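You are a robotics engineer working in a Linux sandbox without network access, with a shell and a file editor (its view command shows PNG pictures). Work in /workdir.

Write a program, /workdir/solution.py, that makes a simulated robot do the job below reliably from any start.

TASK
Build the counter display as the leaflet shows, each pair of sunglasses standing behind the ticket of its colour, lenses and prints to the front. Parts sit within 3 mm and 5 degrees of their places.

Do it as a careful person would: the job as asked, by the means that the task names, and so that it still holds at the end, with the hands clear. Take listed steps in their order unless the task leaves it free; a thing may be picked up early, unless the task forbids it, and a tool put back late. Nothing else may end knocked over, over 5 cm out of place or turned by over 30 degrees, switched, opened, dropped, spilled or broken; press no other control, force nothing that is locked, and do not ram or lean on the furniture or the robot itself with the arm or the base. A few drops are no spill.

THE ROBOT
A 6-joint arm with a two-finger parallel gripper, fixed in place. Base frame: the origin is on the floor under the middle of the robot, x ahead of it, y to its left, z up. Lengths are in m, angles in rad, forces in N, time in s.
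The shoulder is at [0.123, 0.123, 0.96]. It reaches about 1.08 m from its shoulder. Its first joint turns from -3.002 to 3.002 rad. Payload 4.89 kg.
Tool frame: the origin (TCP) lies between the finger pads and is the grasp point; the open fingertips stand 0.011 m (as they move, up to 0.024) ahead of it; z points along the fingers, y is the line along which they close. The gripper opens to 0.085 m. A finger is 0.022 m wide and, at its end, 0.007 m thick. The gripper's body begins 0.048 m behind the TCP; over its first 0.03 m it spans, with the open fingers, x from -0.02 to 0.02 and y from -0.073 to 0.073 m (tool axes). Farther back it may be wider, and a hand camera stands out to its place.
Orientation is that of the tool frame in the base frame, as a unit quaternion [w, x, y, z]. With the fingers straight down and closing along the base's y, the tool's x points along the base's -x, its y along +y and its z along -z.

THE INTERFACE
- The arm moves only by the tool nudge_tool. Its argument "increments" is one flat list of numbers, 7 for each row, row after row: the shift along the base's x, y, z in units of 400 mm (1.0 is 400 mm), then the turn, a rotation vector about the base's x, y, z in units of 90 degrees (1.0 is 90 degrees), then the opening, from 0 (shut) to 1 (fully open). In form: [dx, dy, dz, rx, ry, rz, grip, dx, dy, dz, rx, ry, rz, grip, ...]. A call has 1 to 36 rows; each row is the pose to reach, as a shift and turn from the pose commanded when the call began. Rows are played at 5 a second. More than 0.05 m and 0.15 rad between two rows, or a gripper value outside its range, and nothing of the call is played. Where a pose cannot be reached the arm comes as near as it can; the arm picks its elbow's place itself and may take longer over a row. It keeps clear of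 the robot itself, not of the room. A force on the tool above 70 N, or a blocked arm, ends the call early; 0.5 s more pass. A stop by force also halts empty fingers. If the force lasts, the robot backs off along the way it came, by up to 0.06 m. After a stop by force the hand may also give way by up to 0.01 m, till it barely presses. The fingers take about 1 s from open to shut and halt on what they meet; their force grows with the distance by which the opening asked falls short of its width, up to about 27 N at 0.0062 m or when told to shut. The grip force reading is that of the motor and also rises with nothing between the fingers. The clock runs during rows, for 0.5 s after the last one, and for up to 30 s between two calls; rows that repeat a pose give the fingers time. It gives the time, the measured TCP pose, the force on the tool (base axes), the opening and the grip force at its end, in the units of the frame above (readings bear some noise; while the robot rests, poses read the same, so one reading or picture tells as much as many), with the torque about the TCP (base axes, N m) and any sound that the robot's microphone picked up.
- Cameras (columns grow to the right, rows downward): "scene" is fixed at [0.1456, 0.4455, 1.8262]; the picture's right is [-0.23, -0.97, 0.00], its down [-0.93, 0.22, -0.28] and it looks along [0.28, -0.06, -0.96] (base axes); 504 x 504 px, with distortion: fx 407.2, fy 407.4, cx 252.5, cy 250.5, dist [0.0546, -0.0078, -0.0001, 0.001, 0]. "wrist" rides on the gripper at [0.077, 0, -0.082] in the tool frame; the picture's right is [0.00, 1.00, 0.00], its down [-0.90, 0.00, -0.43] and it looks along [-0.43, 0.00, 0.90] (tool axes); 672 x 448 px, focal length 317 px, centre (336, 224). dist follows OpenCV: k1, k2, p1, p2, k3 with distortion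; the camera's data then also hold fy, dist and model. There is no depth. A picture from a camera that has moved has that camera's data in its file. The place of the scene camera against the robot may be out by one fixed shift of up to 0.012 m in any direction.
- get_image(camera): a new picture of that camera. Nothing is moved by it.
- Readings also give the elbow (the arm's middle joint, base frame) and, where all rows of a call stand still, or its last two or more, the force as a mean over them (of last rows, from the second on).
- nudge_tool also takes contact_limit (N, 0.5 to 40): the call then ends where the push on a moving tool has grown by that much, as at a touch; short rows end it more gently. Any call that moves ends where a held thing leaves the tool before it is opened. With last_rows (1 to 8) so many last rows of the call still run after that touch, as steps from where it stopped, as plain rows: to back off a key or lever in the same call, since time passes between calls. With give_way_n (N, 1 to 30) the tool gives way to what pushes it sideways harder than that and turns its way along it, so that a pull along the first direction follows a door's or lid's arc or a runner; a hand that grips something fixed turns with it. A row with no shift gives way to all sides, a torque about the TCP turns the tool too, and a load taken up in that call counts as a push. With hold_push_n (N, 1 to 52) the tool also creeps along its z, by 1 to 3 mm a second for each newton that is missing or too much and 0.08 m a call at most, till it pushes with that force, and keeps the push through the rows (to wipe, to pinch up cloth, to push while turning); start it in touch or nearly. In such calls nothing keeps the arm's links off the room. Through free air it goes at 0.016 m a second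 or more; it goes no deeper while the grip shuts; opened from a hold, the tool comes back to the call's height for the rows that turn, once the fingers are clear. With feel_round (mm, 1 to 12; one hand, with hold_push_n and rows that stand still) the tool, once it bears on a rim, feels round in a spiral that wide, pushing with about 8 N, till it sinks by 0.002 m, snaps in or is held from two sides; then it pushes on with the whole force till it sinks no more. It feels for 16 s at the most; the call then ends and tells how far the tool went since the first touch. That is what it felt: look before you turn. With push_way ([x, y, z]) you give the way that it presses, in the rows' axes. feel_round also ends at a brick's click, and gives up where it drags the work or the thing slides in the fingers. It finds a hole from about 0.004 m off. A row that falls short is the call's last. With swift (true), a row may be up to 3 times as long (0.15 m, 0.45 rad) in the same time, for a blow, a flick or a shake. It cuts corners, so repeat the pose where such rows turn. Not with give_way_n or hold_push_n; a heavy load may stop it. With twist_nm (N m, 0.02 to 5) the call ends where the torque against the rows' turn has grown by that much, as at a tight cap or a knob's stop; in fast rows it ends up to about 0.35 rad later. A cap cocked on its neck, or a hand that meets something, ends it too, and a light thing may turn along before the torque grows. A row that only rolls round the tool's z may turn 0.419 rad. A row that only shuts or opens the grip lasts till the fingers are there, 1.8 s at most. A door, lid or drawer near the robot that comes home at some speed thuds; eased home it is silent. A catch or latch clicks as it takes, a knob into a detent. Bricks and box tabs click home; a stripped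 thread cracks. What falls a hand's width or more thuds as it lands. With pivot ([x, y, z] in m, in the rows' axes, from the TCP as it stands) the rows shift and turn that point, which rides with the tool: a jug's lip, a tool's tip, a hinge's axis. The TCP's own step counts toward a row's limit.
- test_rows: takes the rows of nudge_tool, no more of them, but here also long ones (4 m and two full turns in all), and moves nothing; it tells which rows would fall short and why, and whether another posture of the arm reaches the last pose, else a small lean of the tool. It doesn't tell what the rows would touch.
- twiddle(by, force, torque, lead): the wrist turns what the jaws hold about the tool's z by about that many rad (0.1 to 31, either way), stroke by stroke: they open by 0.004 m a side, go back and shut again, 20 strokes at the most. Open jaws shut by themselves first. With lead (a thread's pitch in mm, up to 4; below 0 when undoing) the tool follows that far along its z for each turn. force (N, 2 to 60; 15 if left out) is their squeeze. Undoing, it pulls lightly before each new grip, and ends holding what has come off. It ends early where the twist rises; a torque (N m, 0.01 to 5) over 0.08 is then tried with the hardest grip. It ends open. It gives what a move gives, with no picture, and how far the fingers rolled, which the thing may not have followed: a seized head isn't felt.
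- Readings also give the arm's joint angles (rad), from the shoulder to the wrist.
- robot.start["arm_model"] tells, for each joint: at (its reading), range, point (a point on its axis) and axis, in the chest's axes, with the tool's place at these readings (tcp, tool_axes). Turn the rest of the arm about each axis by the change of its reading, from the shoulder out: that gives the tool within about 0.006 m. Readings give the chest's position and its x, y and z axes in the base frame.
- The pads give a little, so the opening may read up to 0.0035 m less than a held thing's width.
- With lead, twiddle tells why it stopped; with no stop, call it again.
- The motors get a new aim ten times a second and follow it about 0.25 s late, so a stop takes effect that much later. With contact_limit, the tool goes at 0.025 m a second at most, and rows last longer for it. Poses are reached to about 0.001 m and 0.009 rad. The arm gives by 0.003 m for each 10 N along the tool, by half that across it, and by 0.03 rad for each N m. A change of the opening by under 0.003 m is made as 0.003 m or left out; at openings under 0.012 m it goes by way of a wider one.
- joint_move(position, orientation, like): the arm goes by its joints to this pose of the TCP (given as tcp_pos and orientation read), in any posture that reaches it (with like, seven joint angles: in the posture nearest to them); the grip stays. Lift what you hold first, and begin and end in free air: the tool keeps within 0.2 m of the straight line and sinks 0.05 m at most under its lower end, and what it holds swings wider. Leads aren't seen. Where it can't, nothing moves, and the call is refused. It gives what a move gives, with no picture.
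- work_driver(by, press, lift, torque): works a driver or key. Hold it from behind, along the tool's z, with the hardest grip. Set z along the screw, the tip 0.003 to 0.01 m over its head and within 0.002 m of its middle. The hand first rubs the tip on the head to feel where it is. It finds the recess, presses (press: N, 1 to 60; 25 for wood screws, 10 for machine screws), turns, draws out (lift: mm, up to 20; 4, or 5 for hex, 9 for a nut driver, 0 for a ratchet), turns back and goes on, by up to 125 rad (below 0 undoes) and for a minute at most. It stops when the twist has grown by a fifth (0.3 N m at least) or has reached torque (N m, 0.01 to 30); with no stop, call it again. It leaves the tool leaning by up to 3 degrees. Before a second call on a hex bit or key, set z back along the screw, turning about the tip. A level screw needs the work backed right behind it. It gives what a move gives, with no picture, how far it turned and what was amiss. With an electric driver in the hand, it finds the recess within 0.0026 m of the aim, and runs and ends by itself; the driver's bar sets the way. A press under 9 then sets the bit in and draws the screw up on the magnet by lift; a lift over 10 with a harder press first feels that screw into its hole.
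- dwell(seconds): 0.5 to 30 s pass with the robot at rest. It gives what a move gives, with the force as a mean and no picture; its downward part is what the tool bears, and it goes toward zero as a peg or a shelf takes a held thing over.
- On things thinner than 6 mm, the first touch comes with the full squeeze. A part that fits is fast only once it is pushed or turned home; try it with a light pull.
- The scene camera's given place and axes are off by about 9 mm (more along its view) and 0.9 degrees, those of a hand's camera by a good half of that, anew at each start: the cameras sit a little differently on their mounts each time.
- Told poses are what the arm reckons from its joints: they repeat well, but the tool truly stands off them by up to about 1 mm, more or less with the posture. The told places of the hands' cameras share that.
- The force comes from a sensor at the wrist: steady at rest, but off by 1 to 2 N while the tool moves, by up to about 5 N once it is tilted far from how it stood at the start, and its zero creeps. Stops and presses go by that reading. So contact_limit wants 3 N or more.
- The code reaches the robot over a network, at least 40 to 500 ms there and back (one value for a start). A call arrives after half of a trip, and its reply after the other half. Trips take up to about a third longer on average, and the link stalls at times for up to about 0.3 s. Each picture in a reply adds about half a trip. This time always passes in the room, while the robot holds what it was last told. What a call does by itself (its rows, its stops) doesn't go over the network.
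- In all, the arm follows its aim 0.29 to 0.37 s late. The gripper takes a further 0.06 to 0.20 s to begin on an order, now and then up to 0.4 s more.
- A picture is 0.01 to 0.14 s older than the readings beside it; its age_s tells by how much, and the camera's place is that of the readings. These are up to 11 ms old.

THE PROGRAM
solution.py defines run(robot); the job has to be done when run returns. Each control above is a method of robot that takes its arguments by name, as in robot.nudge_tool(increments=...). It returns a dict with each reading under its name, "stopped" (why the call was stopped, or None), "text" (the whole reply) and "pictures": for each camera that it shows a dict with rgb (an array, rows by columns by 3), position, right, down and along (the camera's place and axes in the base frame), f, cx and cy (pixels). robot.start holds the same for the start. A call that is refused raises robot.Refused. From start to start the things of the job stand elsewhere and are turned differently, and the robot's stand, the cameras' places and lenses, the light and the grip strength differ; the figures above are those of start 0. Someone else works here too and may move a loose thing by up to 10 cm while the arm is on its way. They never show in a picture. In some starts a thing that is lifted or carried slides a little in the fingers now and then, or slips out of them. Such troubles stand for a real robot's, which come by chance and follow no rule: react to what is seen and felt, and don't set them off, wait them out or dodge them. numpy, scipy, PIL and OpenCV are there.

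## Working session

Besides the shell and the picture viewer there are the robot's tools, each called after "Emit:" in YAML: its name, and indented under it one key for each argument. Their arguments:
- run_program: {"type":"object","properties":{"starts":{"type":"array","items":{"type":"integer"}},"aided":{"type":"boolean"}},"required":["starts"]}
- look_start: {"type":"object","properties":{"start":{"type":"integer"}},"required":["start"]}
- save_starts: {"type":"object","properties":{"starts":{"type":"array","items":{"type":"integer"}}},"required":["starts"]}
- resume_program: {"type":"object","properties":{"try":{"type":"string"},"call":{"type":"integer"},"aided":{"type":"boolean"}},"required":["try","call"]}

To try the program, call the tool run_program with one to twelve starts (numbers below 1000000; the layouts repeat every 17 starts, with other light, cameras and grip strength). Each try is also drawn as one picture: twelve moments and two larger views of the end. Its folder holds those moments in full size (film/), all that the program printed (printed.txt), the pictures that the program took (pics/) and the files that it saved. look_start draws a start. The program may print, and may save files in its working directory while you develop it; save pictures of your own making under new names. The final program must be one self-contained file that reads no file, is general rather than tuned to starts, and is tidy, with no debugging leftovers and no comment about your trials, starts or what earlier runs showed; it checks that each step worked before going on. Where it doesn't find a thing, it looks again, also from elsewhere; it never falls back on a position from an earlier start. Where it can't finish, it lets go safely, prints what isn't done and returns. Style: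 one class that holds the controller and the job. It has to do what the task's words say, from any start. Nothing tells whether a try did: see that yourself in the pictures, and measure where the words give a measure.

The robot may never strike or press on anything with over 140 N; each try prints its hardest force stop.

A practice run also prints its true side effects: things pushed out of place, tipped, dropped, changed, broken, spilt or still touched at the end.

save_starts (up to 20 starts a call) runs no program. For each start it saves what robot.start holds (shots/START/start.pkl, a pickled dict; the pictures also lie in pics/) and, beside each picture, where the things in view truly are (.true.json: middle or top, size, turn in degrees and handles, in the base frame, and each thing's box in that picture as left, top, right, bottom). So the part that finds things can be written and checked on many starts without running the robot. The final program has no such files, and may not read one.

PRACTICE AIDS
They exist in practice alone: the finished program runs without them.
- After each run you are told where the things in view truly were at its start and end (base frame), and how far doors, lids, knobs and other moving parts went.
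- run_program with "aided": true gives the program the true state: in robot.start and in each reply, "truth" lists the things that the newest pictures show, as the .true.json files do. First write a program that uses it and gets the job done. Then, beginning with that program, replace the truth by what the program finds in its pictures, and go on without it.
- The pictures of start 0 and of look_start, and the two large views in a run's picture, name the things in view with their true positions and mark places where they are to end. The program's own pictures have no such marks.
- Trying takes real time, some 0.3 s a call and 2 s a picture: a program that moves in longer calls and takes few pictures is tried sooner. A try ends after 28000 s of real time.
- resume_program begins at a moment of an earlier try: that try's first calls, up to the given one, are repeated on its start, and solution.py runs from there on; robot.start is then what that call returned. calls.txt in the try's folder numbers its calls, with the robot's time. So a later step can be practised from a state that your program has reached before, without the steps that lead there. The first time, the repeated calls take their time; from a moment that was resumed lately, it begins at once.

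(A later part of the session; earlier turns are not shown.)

```bash
cd /workdir; python3 sm.py 040 041 042 | cut -c1-300 | head -30; grep -h "draw\|placed cradle\|placed sungl\|move" runs/040_start85/dbg.txt | cut -c1-110; cut -c1-150 runs/042_start86/dbg.txt | head -24
```

```text
== 040_start85 
   ins  | #7 NOTE final ticket blue [-85.0 -81.5] | #7 draw [2.50 2.45 0.00] 5.00
  #13 ticket blue ins  | #22 draw [2.50 2.45 0.00] 5.00
  truth n=15 bad=1 yellow sunglasses [2. 2. 0.] yaw0 tilt0
== 041_start83 
  #1 short post ins  | #8 NOTE recover (0.73 0.57 601 None [2.19 0.22 0.61] [-1.00 0.00 0.00]) (0.73 0.57 601 None [2.18 0.22 0.61] [ | #8 NOTE stand up 10.0 [-1.00 0.00 0.00] [536.6 -199.4] [[1.00 0.00 0.0 | #16 slid x-1.6 z-0.5 r3 g0.79
  #43 short post ins 0 | #50 NOTE recover (0.75 0.58 605 None [5.19 5.57 0.19] [-0.00 -0.00 1.00]) (0.75 0.58 605 None [5.19 5.57 0.19]
  truth n=13 bad=9 display cradle [-211.    4.  -42.] yaw-6 tilt0; blue ticket [ -50. -160.  -52.] yaw-2 tilt0; blue sunglasses [182. -25. -58.] yaw5 tilt0
== 042_start86 
  #1 short post ins  | #8 NOTE recover (0.47 0.38 145 None [-146.9 128.9 0.01] [-1.00 0.00 -0.00]) | #14 NOTE recover | #20 NOTE recover | #26 NOTE recover (0.49 0.60 256 None [136.8 -93.6 -7.68] [-1.00 0.10 0.30]) | #32 NOTE recover (0.47 0.44 665 None [-2.99 3.59 -1.07] [-1.00 0.10 0.30]) | #38 NO
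  truth n=15 bad=3 blue sunglasses [186.  64. -58.] yaw3 tilt0; yellow sunglasses [ 255.   88. -108.] yaw33 tilt0; pink sunglasses [ 209. -158.  -58.] yaw1 tilt0
#7 placed cradle 1612 (0.86 0.72 [-0.07 -1.59 0.31] [3.32 0.14 -0.06]) (0.86 0.72 [-0.07 -1.59 0.31] [3.32 0.1
#7 placed cradle 1620 (0.87 0.72 [0.02 0.63 0.31] [0.94 0.11 -0.40]) (0.87 0.72 [0.02 0.63 0.31] [0.94 0.11 -0
#7 placed cradle 1756 (0.85 0.69 [-0.27 0.15 0.11] [1.66 0.03 0.03]) (0.85 0.69 [-0.27 0.15 0.11] [1.66 0.03 0
#7 placed cradle 1518 (0.88 0.72 [-0.05 0.49 0.21] [1.11 -0.10 0.26]) (0.88 0.72 [-0.05 0.49 0.21] [1.11 -0.10
#7 placed sunglasses 1732 (0.78 0.50 [0.54 1.32 -0.10] [-1.78 -0.06 -1.45]) (0.76 0.52 [0.56 1.55 0.12] [-0.46
#7 placed sunglasses 1682 (0.78 0.49 [2.00 0.46 -0.18] [-0.98 -0.03 0.04]) (0.76 0.50 [1.98 0.53 -0.22] [-0.90
#7 placed sunglasses 1456 (0.69 0.44 [-0.05 -0.37 0.26] [-0.28 -0.05 -1.50]) (0.70 0.45 [-0.05 -0.29 0.47] [0.
#7 placed sunglasses 1184 (0.72 0.47 [-0.41 -0.47 0.07] [-0.34 0.15 0.30]) (0.72 0.48 [-0.42 -0.51 0.27] [-0.0
#7 draw [2.50 2.45 0.00] 5.00
#11 drawn [-1.10 -0.40 0.80] [0.17 -0.43 -0.99]
#16 placed cradle 864 (0.87 0.70 [-0.35 1.52 -0.08] [0.71 -0.02 -0.38]) (0.87 0.70 [-0.35 1.52 -0.08] [0.71 -0
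#22 placed cradle 1521 (0.89 0.73 [0.25 0.87 0.34] [0.64 0.02 -0.17]) (0.89 0.73 [0.25 0.87 0.34] [0.64 0.02 -
#22 placed cradle 1645 (0.84 0.72 [-0.01 0.48 0.42] [0.72 0.06 -0.44]) (0.84 0.72 [-0.01 0.48 0.42] [0.72 0.06
#22 placed cradle 1717 (0.84 0.70 [-0.12 -0.07 0.35] [2.44 0.04 -0.01]) (0.84 0.70 [-0.12 -0.07 0.35] [2.44 0.
#22 placed cradle 1500 (0.86 0.72 [0.08 0.39 0.47] [1.36 -0.10 0.21]) (0.86 0.72 [0.08 0.39 0.47] [1.36 -0.10 
#22 placed sunglasses 1753 (0.80 0.52 [0.53 1.70 0.00] [-0.77 0.02 -1.41]) (0.80 0.50 [0.54 1.71 0.11] [-0.68 
#22 placed sunglasses 1689 (0.77 0.49 [2.11 0.33 -0.14] [-0.89 0.03 0.09]) (0.77 0.50 [2.12 0.34 -0.10] [-0.83
#22 placed sunglasses 1451 (0.67 0.45 [-0.09 -0.38 0.13] [-0.46 -0.12 -1.47]) (0.68 0.45 [-0.03 -0.44 0.48] [0
#22 placed sunglasses 1192 (0.75 0.47 [-0.42 -0.42 0.19] [-0.46 0.13 0.34]) (0.74 0.47 [-0.39 -0.50 0.38] [-0.
#22 draw [2.50 2.45 0.00] 5.00
#26 drawn [0.30 -0.30 0.40] [-0.41 -0.51 -0.25]
#34 placed cradle 1472 (0.89 0.72 [0.05 0.96 0.42] [0.50 -0.04 -0.27]) (0.89 0.72 [0.05 0.96 0.42] [0.50 -0.04
#34 placed cradle 1646 (0.85 0.71 [-0.40 0.37 0.51] [0.60 0.11 -0.44]) (0.85 0.71 [-0.40 0.37 0.51] [0.60 0.11
#34 placed cradle 1734 (0.88 0.68 [-0.15 0.51 0.32] [0.30 -0.03 -0.11]) (0.88 0.68 [-0.15 0.51 0.32] [0.30 -0.
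#34 placed cradle 1478 (0.85 0.72 [0.09 0.56 0.39] [1.57 -0.06 0.27]) (0.85 0.72 [0.09 0.56 0.39] [1.57 -0.06 
#34 placed sunglasses 1748 (0.78 0.52 [0.64 1.78 -0.14] [-0.62 0.12 -1.28]) (0.78 0.50 [0.64 1.80 -0.19] [-0.5
#34 placed sunglasses 1683 (0.76 0.49 [2.10 0.50 -0.37] [-0.75 0.05 0.03]) (0.77 0.50 [1.99 0.44 -0.52] [-1.10
#34 placed sunglasses 1437 (0.66 0.45 [-0.08 0.01 0.10] [-0.16 -0.02 -1.46]) (0.72 0.45 [0.03 -0.73 0.28] [-1.
#34 placed sunglasses 1190 (0.70 0.46 [-0.63 -0.42 0.32] [-0.70 0.11 0.11]) (0.69 0.47 [-0.66 -0.33 0.44] [-0.
#40 placed cradle 1467 (0.93 0.73 [0.12 0.85 0.45] [0.45 0.01 -0.23]) (0.93 0.73 [0.12 0.85 0.45] [0.45 0.01 -
#40 placed cradle 1644 (0.89 0.71 [-0.01 0.39 0.45] [0.61 0.07 -0.45]) (0.89 0.71 [-0.01 0.39 0.45] [0.61 0.07
#40 placed cradle 1736 (0.89 0.69 [-0.20 0.37 0.45] [0.32 0.07 -0.01]) (0.89 0.69 [-0.20 0.37 0.45] [0.32 0.07
#40 placed cradle 1477 (0.88 0.72 [-0.02 0.45 0.55] [1.60 -0.08 0.30]) (0.88 0.72 [-0.02 0.45 0.55] [1.60 -0.0
#40 placed sunglasses 1748 (0.77 0.50 [0.50 1.71 -0.03] [-0.44 0.09 -1.40]) (0.76 0.51 [0.48 1.71 0.03] [-0.35
#40 placed sunglasses 1672 (0.76 0.49 [1.99 0.44 -0.24] [-0.81 0.08 0.05]) (0.77 0.49 [2.00 0.44 -0.18] [-0.75
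#40 placed sunglasses 1439 (0.66 0.45 [-0.08 -0.06 0.16] [-0.30 -0.07 -1.41]) (0.67 0.45 [-0.09 -0.06 0.34] [-
#40 placed sunglasses 1189 (0.73 0.47 [-0.31 -0.38 0.16] [-0.67 0.08 0.15]) (0.72 0.47 [-0.29 -0.35 0.32] [-0.
#1 ===== short post None [85.0 -56.0 6.00]
#2 travel None 0 42.0 [60.0 60.0]
#4 travel None 0 6.82 [60.0 24.8]
#6 travel None 0 18.2 [24.4 37.1]
#8 NOTE recover (0.47 0.38 145 None [-146.9 128.9 0.01] [-1.00 0.00 -0.00])
#8 travel None 0 27.1 [36.5 60.0]
#10 travel None 0 42.0 [60.0 60.0]
#12 travel None 0 36.3 [60.0 54.3]
#14 NOTE recover
#14 travel None 0 40.3 [54.0 60.0]
#16 travel None 0 9.04 [60.0 27.0]
#18 travel None 0 18.0 [27.7 46.7]
#20 NOTE recover
#20 travel None 0 32.5 [46.7 60.0]
#22 travel None 0 42.0 [60.0 60.0]
#24 travel None 0 33.2 [60.0 51.2]
#26 NOTE recover (0.49 0.60 256 None [136.8 -93.6 -7.68] [-1.00 0.10 0.30])
#26 travel None 0 40.8 [51.1 60.0]
#28 travel None 0 42.0 [60.0 60.0]
#30 travel None 0 25.8 [60.0 43.8]
#32 base 0.04 731 [0.31 -0.08 0.15] -0.02
#32 NOTE recover (0.47 0.44 665 None [-2.99 3.59 -1.07] [-1.00 0.10 0.30])
#32 travel None 0 26.7 [43.4 60.0]
#34 travel None 0 4.76 [60.0 27.5]
```

```bash
cd /workdir && ls && ls st | wc -l && wc -l part1.py part2.py part3.py && cat r2.py && cat resume.txt && ps aux | grep -c r2.py
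```

```text
K1.npy
__pycache__
b1.py
base1.npy
ch.py
core.py
dbg.py
dev.py
e1.py
e10.py
e11.py
e2.py
e3.py
e4.py
e5.py
e6.py
e7.py
e8.py
e9.py
ed.py
exp1.py
explore.py
eye1.npy
fin.py
final.py
g1.py
g2.py
g3.py
g4.py
g5.py
g6.py
g_S.pkl
g_items.pkl
g_p.npy
g_p2.npy
ge.py
gr.py
h1.py
h2.py
h3.py
h4.py
h5.py
he1.npy
hset.pkl
hset.py
k1.py
k2.py
lg.sh
m1.py
m2.py
m3.py
m4.py
m5.py
m6.py
m7.py
main.py
main_v1.py
mk.sh
mont.py
off.py
p1.py
p1_v10.py
p1_v2.py
p1_v3.py
p1_v4.py
p1_v5.py
p1_v6.py
p1_v7.py
p1_v8.py
p1_v9.py
p2.py
p2_v10.py
p2_v2.py
p2_v3.py
p2_v4.py
p2_v5.py
p2_v6.py
p2_v7.py
p2_v8.py
p2_v9.py
p3_v10.py
p3_v2.py
p3_v3.py
p3_v4.py
p3_v5.py
p3_v6.py
p3_v7.py
p3_v8.py
p3_v9.py
part1.py
part2.py
part3.py
pics
poses1.pkl
q1.py
r1.py
r2.py
r2a.txt
r2b.txt
rec.py
resume.txt
resume_staged.txt
rp.py
runs
rw.py
safe_035.py
shots
show.py
sm.py
sm.sh
solution.py
st
stage.py
start0
sx.sh
t1.py
t10.py
t11.py
t12.py
t13.py
t14.py
t15.py
t16.py
t17.py
t18.py
t19.py
t2.py
t20.py
t21.py
t22.py
t23.py
t24.py
t3.py
t4.py
t5.py
t6.py
t7.py
t8.py
t9.py
te.py
tl.py
tr.py
truth.py
ts.py
u1.py
u2.py
v
viz.py
wrapper.py
y1.py
y2.py
z1.py
z2.py
zh.py
48
   413 part1.py
   500 part2.py
  1045 part3.py
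  1958 total
from rp import *
import os
class D(C):
    def find(s,form,views,frame,size,count,colour=None,others=()):
        found=[];allc=[]
        for T,score in s.bars(form,views,[s.tone(v,colour or form.tone) for v in views],frame,size,count+8):
            if score>0.15 and len(found)<count+2 and not any(overlap(form,T,o) for o in others):
                seen=s.refine(form,T,s.best_views(views,form,T),colour,others)
                t=thing_at(form,seen.T,colour,worth=seen.good*score,good=seen.good,score=score,count=seen.count);allc.append(t)
                if s.convincing(form,seen): found.append(t)
        kept=[]
        for t in sorted(found,key=lambda t:-t.worth):
            if not any(overlap(form,t.T,o) for o in kept): kept.append(t)
        kept=kept[:count]
        for t in allc:
            LOG.append(dict(form=form.name,colour=colour,kept=any(t is k for k in kept),near=any(overlap(form,t.T,k) for k in kept),score=t.score,good=t.good,count=t.count,uv=(inv(frame)@t.T)[:2,3],T=t.T))
        return kept
    def fit_seated(s,part,views):
        r=super().fit_seated(part,views)
        if part.form is MIRROR: LOG.append(dict(form='mirror',colour=None,kept=True,near=True,score=r.worth,good=r.good,count=r.count,uv=np.zeros(2),T=r.T))
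        return r
runs={}
for d in sorted(glob.glob('runs/*_start*')):
    try:
        r=Replay(d)
        if r.start['time_s']<1 and os.path.getsize(d+'/log.pkl')>2e7: runs[int(d.split('start')[1])]=d
    except Exception: pass
os.makedirs('st',exist_ok=True)
for i,(n,d) in enumerate(sorted(runs.items(),reverse=True)):
    if i%2!=int(sys.argv[1]): continue
    LOG=[]
    try: replay(d,D)
    except Exception as e: print(d,'ERR',repr(e)[:80],flush=True)
    pickle.dump(LOG,open('st/%d.pkl'%n,'wb'))
[dict(state='039_start85/state651'),dict(state='039_start83/state235',seats=[7]),dict(state='039_start86/state445',seats=[16])]
1
```

```bash
cd /workdir && cat part1.py
```

```text
"""Builds the sunglasses counter display that the leaflet shows.

All lengths are in mm and all poses are 4 x 4 matrices in the robot's base frame.
A part's own frame has x to the right, y to the back and z up from its underside.

The hand camera is calibrated on the display's base. Each part is found by its colour and then
fitted by its edges. A grasp is chosen that is free and within reach both where the part lies and
where it goes. Over its seat, part and seat are measured in one picture; the part is then lowered
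by feel, let go and looked at again.
"""
import contextlib
import itertools
from types import SimpleNamespace

import cv2
import numpy as np
from scipy.optimize import least_squares, linear_sum_assignment, minimize
from scipy.spatial.transform import Rotation
from dbg import DBG

DEG = np.pi / 180


class Record(SimpleNamespace):
    """Named fields, compared by identity."""
    __eq__, __ne__, __hash__ = object.__eq__, object.__ne__, object.__hash__


class Setback(Exception):
    """A step did not work."""


# ---------------------------------------------------------------- poses

def pose(x=0.0, y=0.0, z=0.0, yaw=0.0):
    c, s = np.cos(yaw), np.sin(yaw)
    return np.array([[c, -s, 0, x], [s, c, 0, y], [0, 0, 1, z], [0, 0, 0, 1.0]])


def twist(v):
    """The pose of a shift v[:3] and a rotation vector v[3:]; also for rows of them."""
    v = np.asarray(v, float)
    T = np.zeros(v.shape[:-1] + (4, 4))
    T[..., :3, :3] = Rotation.from_rotvec(v[..., 3:6]).as_matrix()
    T[..., :3, 3] = v[..., :3]
    T[..., 3, 3] = 1
    return T


def turn(axis, angle):
    return twist(np.r_[0, 0, 0, np.eye(3)["xyz".index(axis)] * angle])


def inv(T):
    return np.linalg.inv(T)


def apply(T, P):
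    return np.asarray(P, float) @ T[:3, :3].T + T[:3, 3]


def yaw_of(T):
    return np.arctan2(T[1, 0], T[0, 0])


def rotvec(T):
    return Rotation.from_matrix(T[..., :3, :3]).as_rotvec()


def shifted(T, d):
    U = T.copy()
    U[:3, 3] += d
    return U


def raised(T, dz):
    return shifted(T, (0, 0, dz))


def apart(A, B):
    return np.linalg.norm(A[..., :3, 3] - B[..., :3, 3], axis=-1)


def angle(A, B):
    return np.linalg.norm(rotvec(A @ inv(B)), axis=-1)


def angle_about(axis, a, b):
    return np.arctan2((np.cross(a, b) * axis).sum(-1), (a * b).sum(-1))


DOWN = np.diag([-1.0, 1, -1, 1])
MOUNT = pose(77, 0, -81.7, 90 * DEG) @ turn("x", -25.5 * DEG)
ON_SIDE, ON_FACE = turn("y", 90 * DEG), turn("x", 90 * DEG)
TABLE_GUESS = 740.0


# ---------------------------------------------------------------- shapes

def block(w, d, z0, z1, x=0.0, y=0.0):
    return [[x - w / 2, y - d / 2, z0], [x + w / 2, y + d / 2, z1]]


def rim(w, d, z, x=0.0, y=0.0):
    c = [(x + a * w / 2, y + b * d / 2, z) for a, b in ((-1, -1), (1, -1), (1, 1), (-1, 1))]
    return [(c[i], c[(i + 1) % 4]) for i in range(4)]


def corners(w, d, z0, z1):
    return [((a * w / 2, b * d / 2, z0), (a * w / 2, b * d / 2, z1)) for a in (-1, 1) for b in (-1, 1)]


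def cuboid(w, d, h):
    return rim(w, d, 0) + rim(w, d, h) + corners(w, d, 0, h)


def shape(name, lines, boxes, step, **more):
    """Points, directions and radii along a thing's edges and round bars, the boxes that it fills, and how it is handled.

    tone, bar, level: its material, and its outline (length, width, free margin) from above at that height.
    turns: in how many ways it fits its seat. sided: its outline tells front from back.
    lettering: half width, bottom and top of the print on its front.
    play: how it may shift and lean in a rack, as the spans and steps of a search and the spreads of a fit.
    grips: (yaw of the jaws, x, y, z of the pads' middle, how far the fingertips pass that point, cost).
    falls: the turns by which it may lie after a fall.
    """
    points, directions = [], []
    for line in lines:
        a, b = (np.r_[end, 0.0][:4] for end in line)
        length = np.linalg.norm((b - a)[:3])
        n = max(1, round(length / step))
        inset = 0 if a[3] else min(1.2 / length, 0.2)
        points.append(a + (b - a) * (inset + (1 - 2 * inset) * (np.arange(n)[:, None] + 0.5) / n))
        directions.append(np.tile((b - a)[:3] / length, (n, 1)))
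    points, boxes = np.vstack(points), np.array(boxes, float)
    return Record(**dict(dict(tone=None, turns=1, sided=False, lettering=None, screens=boxes, falls=()), **more), name=name, boxes=boxes,
                  P=points[:, :3], R=points[:, 3], D=np.vstack(directions), size=boxes[:, 1].max(0) - boxes[:, 0].min(0))


def outline(form, eye):
    """Points and directions along a shape's edges; those of its round bars depend on the eye's place."""
    if not form.R.any():
        return form.P, form.D
    rays = form.P - eye
    across = np.cross(form.D, rays)
    across *= (form.R / np.linalg.norm(across, axis=1))[:, None]
    P = np.vstack([rays + across, rays - across])
    passing = (rays ** 2).sum(1) - (P @ rays.T) ** 2 / (P ** 2).sum(1)[:, None]
    free = (passing > np.maximum(form.R - 0.4, 0) ** 2 - 1e-3).all(1)
    return P[free] + eye, np.vstack([form.D, form.D])[free]


def peg_play(height):
    return (1, 1, 0, 9 / height, 9 / height, 0), (1, 1, 1, 1.3 / height, 1.3 / height, 1), (0.6, 0.6, 0.4, 0.01, 0.01, 0.02)


def post(name, height):
    top = rim(16, 16, height) + rim(10, 10, height + 8.6) + rim(7.2, 7.2, height + 10)
    lines = cuboid(16, 16, height) + top + corners(10, 10, height, height + 8.6)
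    return shape(name, lines, [block(16, 16, 0, height), block(10, 10, height, height + 8.6)], 1.5,
                 tone="metal", bar=(15, 15, 8), level=height + 4, turns=4, play=peg_play(height), falls=[ON_SIDE],
                 grips=[(yaw, 0, 0, height - down, 9, cost) for yaw in (0, 90) for down, cost in ((11, 0), (6, 0.6))])


def upright():
    half = [(-9, -6), (9, -6), (9, -3.3), (3.5, -3.3), (3.5, 3.3), (9, 3.3)]
    top = [(s * x, s * y, 166) for s in (1, -1) for x, y in half]
    lines = list(zip(top, top[1:] + top[:1])) * 2 + rim(20, 14, 164.9) + rim(20, 14, 0) * 2 + corners(20, 14, 0, 164.9)
    boxes = [block(20, 3.4, 0, 166, 0, s * 5.3) for s in (-1, 1)] + [block(8, 14, 0, 166)]
    return shape("upright", lines, boxes, 2.0, screens=np.array([block(20, 14, 0, 164.9), block(18, 12, 0, 166)]),
                 tone="metal", bar=(20, 14, 8), level=166, turns=2, play=peg_play(166), falls=[ON_SIDE, ON_SIDE @ turn("z", 90 * DEG)],
                 grips=[(yaw, 0, 0, 146, 12, yaw / 90) for yaw in (0, 90)])


def sunglasses():
    lens = [(7.8, 34, 3.2), (13.2, 42, 3.1), (23.5, 44.4, 3.1), (46.3, 44.6, 3.1), (57, 42, 3), (60.4, 32.6, 3.1), (59.4, 20, 2.9),
            (55.6, 8.5, 2.3), (47, 3, 2.1), (35, 2, 2), (24.5, 3, 2.1), (15.6, 10, 2.4), (11, 20, 2.4), (7.8, 34, 3.2)]
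    brow = [(12, 37.2, 3.3), (22, 40.5, 3.3), (35, 41.2, 3.3), (48, 40.3, 3.3), (57, 37.3, 3.3)]
    bridge = [(0, 33, 2.1), (8, 31.3, 2.1)]
    temples = [[(-64, 1.8, 33.5), (25, 10.1, 33.5), (43.6, 10.7, 26.5), (57.7, 11.2, 16), (69.7, 11.3, 5.5)],
               [(64, 1.8, 33.5), (-25, 3, 33.5), (-45, 2.6, 27.5), (-57.3, 2.4, 16), (-69.8, 2, 5.5)]]
    chains = [[(s * x, -10.2, z, r) for x, z, r in chain] for s in (-1, 1) for chain in (lens, brow, bridge)]
    chains += [[(*point, 1.8) for point in temple] for temple in temples]
    ends = [(w, d, h, s * x, y, z) for s in (-1, 1)
            for w, d, h, x, y, z in ((7.8, 11.7, 10, 66.2, -7, 29.9), (5, 4.5, 5, 66.5, 1.1, 33.5))]
    lines = [line for chain in chains for line in zip(chain, chain[1:])]
    lines += [np.add(line, end[3:]) for end in ends for line in cuboid(*end[:3])]
    screens = [block(w, d, z, z + h, x, y) for w, d, h, x, y, z in ends] + [block(38, 1, 9, 38, s * 35, -10.2) for s in (-1, 1)]
    return shape("sunglasses", lines, [block(144, 26, 0, 40), block(126, 6, 0, 47, 0, -10)], 2.0, screens=np.array(screens),
                 sided=True, bar=(140, 20, 12), level=32, falls=[ON_FACE, inv(ON_FACE) @ turn("z", -5 * DEG), turn("x", -150 * DEG)],
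                 grips=[(0, x, 0.04 * x - 1.25, 35, past, cost + 6 * (x == 0)) for x in (-24, 24, 0) for past, cost in ((9, 0), (6, 0.6))])


HOLES = [(x, y, w, d) for s in (-1, 1)
         for x, y, w, d in ((85 * s, -56, 16.6, 16.6), (85 * s, 16, 16.6, 16.6), (75 * s, 74, 20.6, 14.6))]
BASE = shape("base", rim(350, 190, 22) + [e for x, y, w, d in HOLES for e in rim(w, d, 20.8, x, y) * 2],
             [block(350, 190, 0, 20.6)], 3.0, sided=True, tone="wood", bar=(350, 190, 25), level=22)
SLOT = rim(38.6, 5.6, 22, 0, -19.5)
CRADLE = shape("cradle", cuboid(162, 51, 22) + rim(162, 51, 12) + rim(156, 33, 20.6, 0, 6) + SLOT * 3 + (SLOT * 2 + rim(162, 51, 22))[1::2] * 2
               + rim(12, 12, 0, 0, 6) * 4,
               [block(162, 51, 0, 20.6)], 2.0, sided=True, tone="white", bar=(162, 51, 8), level=21, falls=[ON_FACE @ ON_FACE, ON_FACE, inv(ON_FACE), ON_SIDE, inv(ON_SIDE)],
               grips=[(0, x, 0, z, 8, abs(x) / 8 + (z - 12) / 7) for x in (0, -12, 12, -25, 25, -40, 40) for z in (12, 16)])
HEADER = shape("header", cuboid(196, 26, 36) + (rim(22, 16, 0, -75) + rim(22, 16, 0, 75)) * 3, [block(196, 26, 0, 36)], 2.0,
               tone="wood", bar=(196, 28, 12), level=30, falls=[ON_FACE, ON_FACE @ ON_FACE, ON_SIDE],
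               lettering=(75, 8, 28), grips=[(0, 0, 0, z, past, cost) for z, past, cost in ((20, 11, 0), (26, 11, 0.6), (30, 6, 4))])
MIRROR = shape("mirror", cuboid(140, 3, 138) + rim(140, 3, 138)[1::2] * 5 + rim(140, 3, 0)[1::2] * 3, [block(140, 3, 0, 138)], 2.0, turns=2, falls=[ON_FACE],
               play=((3, 0, 0, 0.07, 0, 0.012), (1, 1, 1, 0.007, 1, 0.012), (1, 0.5, 0.5, 0.02, 0.001, 0.01)),
               grips=[(0, 0, 0, z, 11, (118 - z) / 50) for z in (118, 98, 87, 80)])
TICKET = shape("ticket", cuboid(36, 3, 24) + (rim(36, 3, 24)[1::2] + rim(36, 3, 0)[1::2]) * 2, [block(36, 3, 0, 24)], 1.0, bar=(36, 6, 8), level=20,
               play=((2, 0, 0, 0.33, 0, 0.03), (1, 1, 1, 0.03, 1, 0.03), (0.6, 0.15, 0.2, 0.03, 0.005, 0.015)),
               falls=[ON_FACE, ON_SIDE], lettering=(13, 2, 23), grips=[(0, 0, 0, 19, 7, 0), (0, 0, 0, 19, 4, 0.6)])
TALL_POST, SHORT_POST, UPRIGHT, GLASSES = post("tall post", 86), post("short post", 36), upright(), sunglasses()
POST_RACK = shape("post rack", cuboid(300, 50, 20), [block(300, 50, 0, 20)], 3.0, tone="slate", bar=(300, 50, 15), level=18)
TICKET_RACK = shape("ticket rack", cuboid(240, 32, 12), [block(240, 32, 0, 12)], 3.0, tone="slate", bar=(240, 32, 12), level=11)
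STAND = shape("mirror stand", cuboid(160, 56, 24) + rim(144, 7, 24), [block(160, 56, 0, 24)], 3.0,
              screens=np.array([block(160, 56, 0, 24), block(140, 3, 0, 144)]), tone="slate", bar=(160, 54, 12), level=20)
RACKS = {POST_RACK: [(pose(x, 0, 6, np.pi / 2), (UPRIGHT, TALL_POST)) for x in range(-125, 126, 50)],
         TICKET_RACK: [(pose(x, 0, 5), (TICKET,)) for x in (-90, -30, 30, 90)], STAND: [(pose(z=6), (MIRROR,))]}
REST = pose(0, -20, 22)
SHEET = pose(z=45) @ turn("x", 60 * DEG)
PLAN = shape("plan", apply(SHEET, rim(126, 68.4, 0)), [block(126, 1, -2, -1)], 2.0, tone="wood", bar=(126, 70, 12), level=45)
EDGE = shape("table's edge", [((-200, 0, 0), (200, 0, 0))], [block(2000, 900, -50, -6, 0, 450)], 3.0)
PLAN_SCALE = 126 / 350
LEAFLET = np.array([block(440, 316, -60, 0, -98, 102)])

# The ranges of tints(), less those of the table, that each material takes.
TONES = {"white": ((-0.16, 0.07), (0.08, 0.36), (-0.22, 9)), "metal": ((-0.2, 0.03), (0.09, 0.36), (-0.5, 9)),
         "slate": ((-0.3, -0.06), (0.13, 0.42), (-1.1, -0.08)), "wood": ((0.13, 0.8), (-0.45, 0.15), (-1.7, 0.1)),
         "pink": ((0.18, 9), (0.17, 9), (-9, 9)), "yellow": ((0.04, 0.42), (-9, -0.33), (-9, 9)),
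         "blue": ((-9, -0.07), (0.42, 9), (-9, 9)), "green": ((-9, -0.18), (-0.9, 0.1), (-9, 9))}
COLOURS = ("pink", "yellow", "blue", "green")

# Where a part is tried, beside its measured seat; the seat is measured anew before each round.
AIMS = [[(0, 0)], [(0, 0), (1.2, 0), (-1.2, 0), (0, 1.2), (0, -1.2)], [(0, 0), (2.4, 0), (-2.4, 0), (0, 2.4), (0, -2.4)],
        [(1.5, 1.5), (-1.5, -1.5), (1.5, -1.5), (-1.5, 1.5), (3.6, 0), (-3.6, 0)]]


def fingertip(gap):
    """How far the fingertips stand ahead of the tool's origin."""
    return np.sqrt(57.5 ** 2 - (gap / 2 - 5.5) ** 2) - 33


def hand_boxes(gap):
    """The boxes that the hand fills: six for the fingers, eight for their links, then palm and camera."""
    h, t = gap / 2, fingertip(gap)
    swing = 0.58 - np.arcsin((h - 5.5) / 57.5)
    joint, knuckle = np.array([h + 25.5, t - 51]), np.array([30.6, -83.5]) + 31.7 * np.array([np.cos(swing), np.sin(swing)])
    parts = [(h, h + 7.5, 11, t - 38, t), (h + 3, h + 14, 8, t - 38, t - 12), (h + 1, h + 24, 14, t - 50, t - 33)]
    for s in (0, 1 / 3, 2 / 3, 1):
        y, z = joint + s * (knuckle - joint)
        parts.append((min(h + 1, h + 1 + s * (5 - h)), y + 6.5, 20, z - 9, z + 7))
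    return np.array([block(2 * w, b - a, z0, z1, 0, s * (a + b) / 2) for a, b, w, z0, z1 in parts for s in (-1, 1)]
                    + [block(40, 40, -76, -48), block(80, 80, -200, -76), block(60, 64, -125, -70, 70)])


def hidden(eye, P, boxes, margin):
    """Which of the points lie behind a box, seen from the eye."""
    d = P - eye
    d = np.where(abs(d) < 1e-9, 1e-9, d)[:, None]
    a, b = (boxes[:, 0] - margin - eye) / d, (boxes[:, 1] + margin - eye) / d
    near, far = np.minimum(a, b).max(2), np.maximum(a, b).min(2)
    return ((near < far) & (near < 1) & (far > 0)).any(1)


def solids(T, boxes):
    """The middle poses and half sizes of boxes given in the frames T."""
    frames = np.tile(np.eye(4), (len(boxes), 1, 1))
    frames[:, :3, 3] = boxes.mean(1)
    return T[..., None, :, :] @ frames, (boxes[:, 1] - boxes[:, 0]) / 2


def obstacles(things, fixtures=()):
    """The boxes of things and fixtures, all in one list."""
    return [np.concatenate(part) for part in zip(*(solids(t.T, t.form.boxes) for t in things), *fixtures)]


def gaps(A, a, B, b):
    """The least distance, or a little less, from each of the boxes (A, a) to any of the boxes (B, b)."""
    A, a = A[..., None, :3, :].astype(np.float32), a[..., None, :].astype(np.float32)
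    B, b = B[:, :3].astype(np.float32), b.astype(np.float32)
    R = abs(A[..., :3].swapaxes(-1, -2) @ B[..., :3])
    d = (B[..., 3] - A[..., 3])[..., None]
    own = abs((d * A[..., :3]).sum(-2)) - a - (R * b[:, None]).sum(-1)
    other = abs((d * B[..., :3]).sum(-2)) - b - (R * a[..., None]).sum(-2)
    return np.maximum(own, other).max(-1).min(-1)


def thing_at(form, T, colour=None, on=None, **more):
    """A thing of the job.

    on, slot, sunk: the rack or base that carries it, its pose on that, and how deep it sits.
    home: the same for the rack that it came from. origin: where it was last picked up.
    astray: it has to be searched for. failed: the grasps that did not work on it.
    """
    return Record(**dict(dict(slot=None, sunk=0.0, home=None), **more), form=form, T=T, origin=T, colour=colour, on=on, astray=False, failed=[])


def extent(form, T):
    """The lowest and the highest corner of the upright box round a shape at T."""
    P, R = apply(T, form.P), form.R[:, None]
    return np.array([(P - R).min(0), (P + R).max(0)])


def middle(form, T):
    """The level frame at the middle of a shape, with its x along the longest side that shows from above."""
    along = T[:2, np.argmax(form.size * np.linalg.norm(T[:2, :3], axis=0) * (1.1, 1, 0.9))]
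    return pose(*apply(T, (0, 0, form.size[2] / 2)), np.arctan2(along[1], along[0]))


def resting(form, R):
    """The pose in which a shape, turned by R, rests on the origin."""
    low, high = extent(form, R)
    return shifted(R, -np.r_[(low + high)[:2] / 2, low[2]])


def stands(T):
    return T[2, 2] > np.cos(25 * DEG)


def retreat(T, distance):
    """The tool's pose so far back from T: straight up, or along the fingers where one of them lies beneath the other."""
    return T @ pose(z=-distance) if abs(T[2, 1]) > 0.3 else raised(T, distance)


def overlap(form, T, other):
    return gaps(*solids(T, form.boxes), *solids(other.T, other.form.boxes)).min() < -5


# ---------------------------------------------------------------- pictures

def sample(image, uv):
    flat = uv.reshape(-1, 2).astype(np.float32)
    n = len(flat)
    flat = np.vstack([flat, np.zeros((1024 - n % 1024, 2), np.float32)]).reshape(-1, 1024, 2)
    out = cv2.remap(image, flat, None, cv2.INTER_LINEAR, borderMode=cv2.BORDER_REPLICATE)
    return out.reshape(-1, *image.shape[2:])[:n].reshape(*uv.shape[:-1], *image.shape[2:])


def pixels(view, C):
    """Pixel places of points given in the camera's frame."""
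    xy = C[..., :2] / np.maximum(C[..., 2:], 1e-3)
    if view.dist is not None:
        r2 = np.minimum((xy ** 2).sum(-1, keepdims=True), 2.0)
        xy = xy * (1 + view.dist[0] * r2 + view.dist[1] * r2 ** 2)
    return xy * view.f + view.centre


def in_picture(view, uv, border=4):
    h, w = view.rgb.shape[:2]
    return (uv[..., 0] > border) & (uv[..., 0] < w - 1 - border) & (uv[..., 1] > border) & (uv[..., 1] < h - 1 - border)


def tints(rgb):
    """Log ratios of red and of blue to green, and log brightness."""
    log = np.log(rgb + 6)
    return np.stack([log[..., 0] - log[..., 1], log[..., 2] - log[..., 1], log[..., 1]], -1)


def ramp(x, lo, hi):
    return np.clip((x - lo) / (hi - lo), 0, 1)


def edge_offsets(view, uv, normal, reach):
    """How far along its normal the nearest strong edge lies from each point, and its strength."""
    s = np.arange(-reach - 1, reach + 1.01, 0.5)
    line = uv[:, None] + s[:, None] * normal[:, None]
    along = (normal[:, ::-1] * (1, -1))[:, None]
    profile = sum(sample(view.smooth, line + k * along) for k in (-1.2, 0, 1.2)) / 3
    g = np.linalg.norm(profile[:, 2:] - profile[:, :-2], axis=2) / (profile[:, 1:-1].mean((1, 2))[:, None] + 30)
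    s, a, b, c = s[2:-2], g[:, :-2], g[:, 1:-1], g[:, 2:]
    peaks = (b >= a) & (b > c)
    k = np.argmax(peaks * np.sqrt(b) * np.exp(-0.5 * (s / (0.7 * reach)) ** 2), axis=1)
    a, b, c, peak = (m[np.arange(len(k)), k] for m in (a, b, c, peaks))
    return s[k] + 0.25 * (a - c) / np.minimum(a - 2 * b + c, -1e-9) * peak, b * peak


def slopes(view, blur):
    """The picture's structure tensor at that blur, relative to its brightness."""
    if blur not in view.slopes:
        image = cv2.GaussianBlur(view.rgb, (0, 0), blur)
        gain = (max(blur, 1.0) / (image.mean(2, keepdims=True) + 30)).astype(np.float32)
        gx, gy = (cv2.Sobel(image, -1, dx, 1 - dx, ksize=1) * gain / 2 for dx in (1, 0))
        view.slopes[blur] = np.stack([(gx * gx).sum(2), (gx * gy).sum(2), (gy * gy).sum(2)], -1)
    return view.slopes[blur]


def find_bars(evidence, cell, length, width, ring, count):
    """The places (column, row, yaw, score) where a bar of that size best fits a map."""
    half = int(np.hypot(length / 2 + ring, width / 2 + ring) / cell) + 2
    X, Y = np.meshgrid(*[np.arange(-half, half + 1) * cell] * 2)
    best, best_yaw = np.full(evidence.shape, -9, np.float32), np.zeros(evidence.shape)
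    step = min(15 * DEG, 0.6 * width / length, 4 * cell / length)
    for yaw in np.arange(0, np.pi / (2 if length == width else 1), step):
        out = np.maximum(abs(X * np.cos(yaw) + Y * np.sin(yaw)) - length / 2,
                         abs(Y * np.cos(yaw) - X * np.sin(yaw)) - width / 2)
        inside = np.clip(0.5 - out / cell, 0, 1)
        around = np.clip(0.5 - (out - ring) / cell, 0, 1) - inside
        kernel = (inside / inside.sum() - around / around.sum()).astype(np.float32)
        score = cv2.filter2D(evidence, -1, kernel, borderType=cv2.BORDER_CONSTANT)
        best_yaw[score > best] = yaw
        best = np.maximum(best, score)
    found = []
    rows, columns = np.indices(best.shape)
    for _ in range(count):
        row, column = np.unravel_index(np.argmax(best), best.shape)
        yaw = best_yaw[row, column]
        found.append((column, row, yaw, best[row, column]))
        dx, dy = (columns - column) * cell, (rows - row) * cell
        best[(abs(dx * np.cos(yaw) + dy * np.sin(yaw)) < 0.6 * length + 8)
             & (abs(dy * np.cos(yaw) - dx * np.sin(yaw)) < 0.6 * width + 8)] = -9
    return found
```

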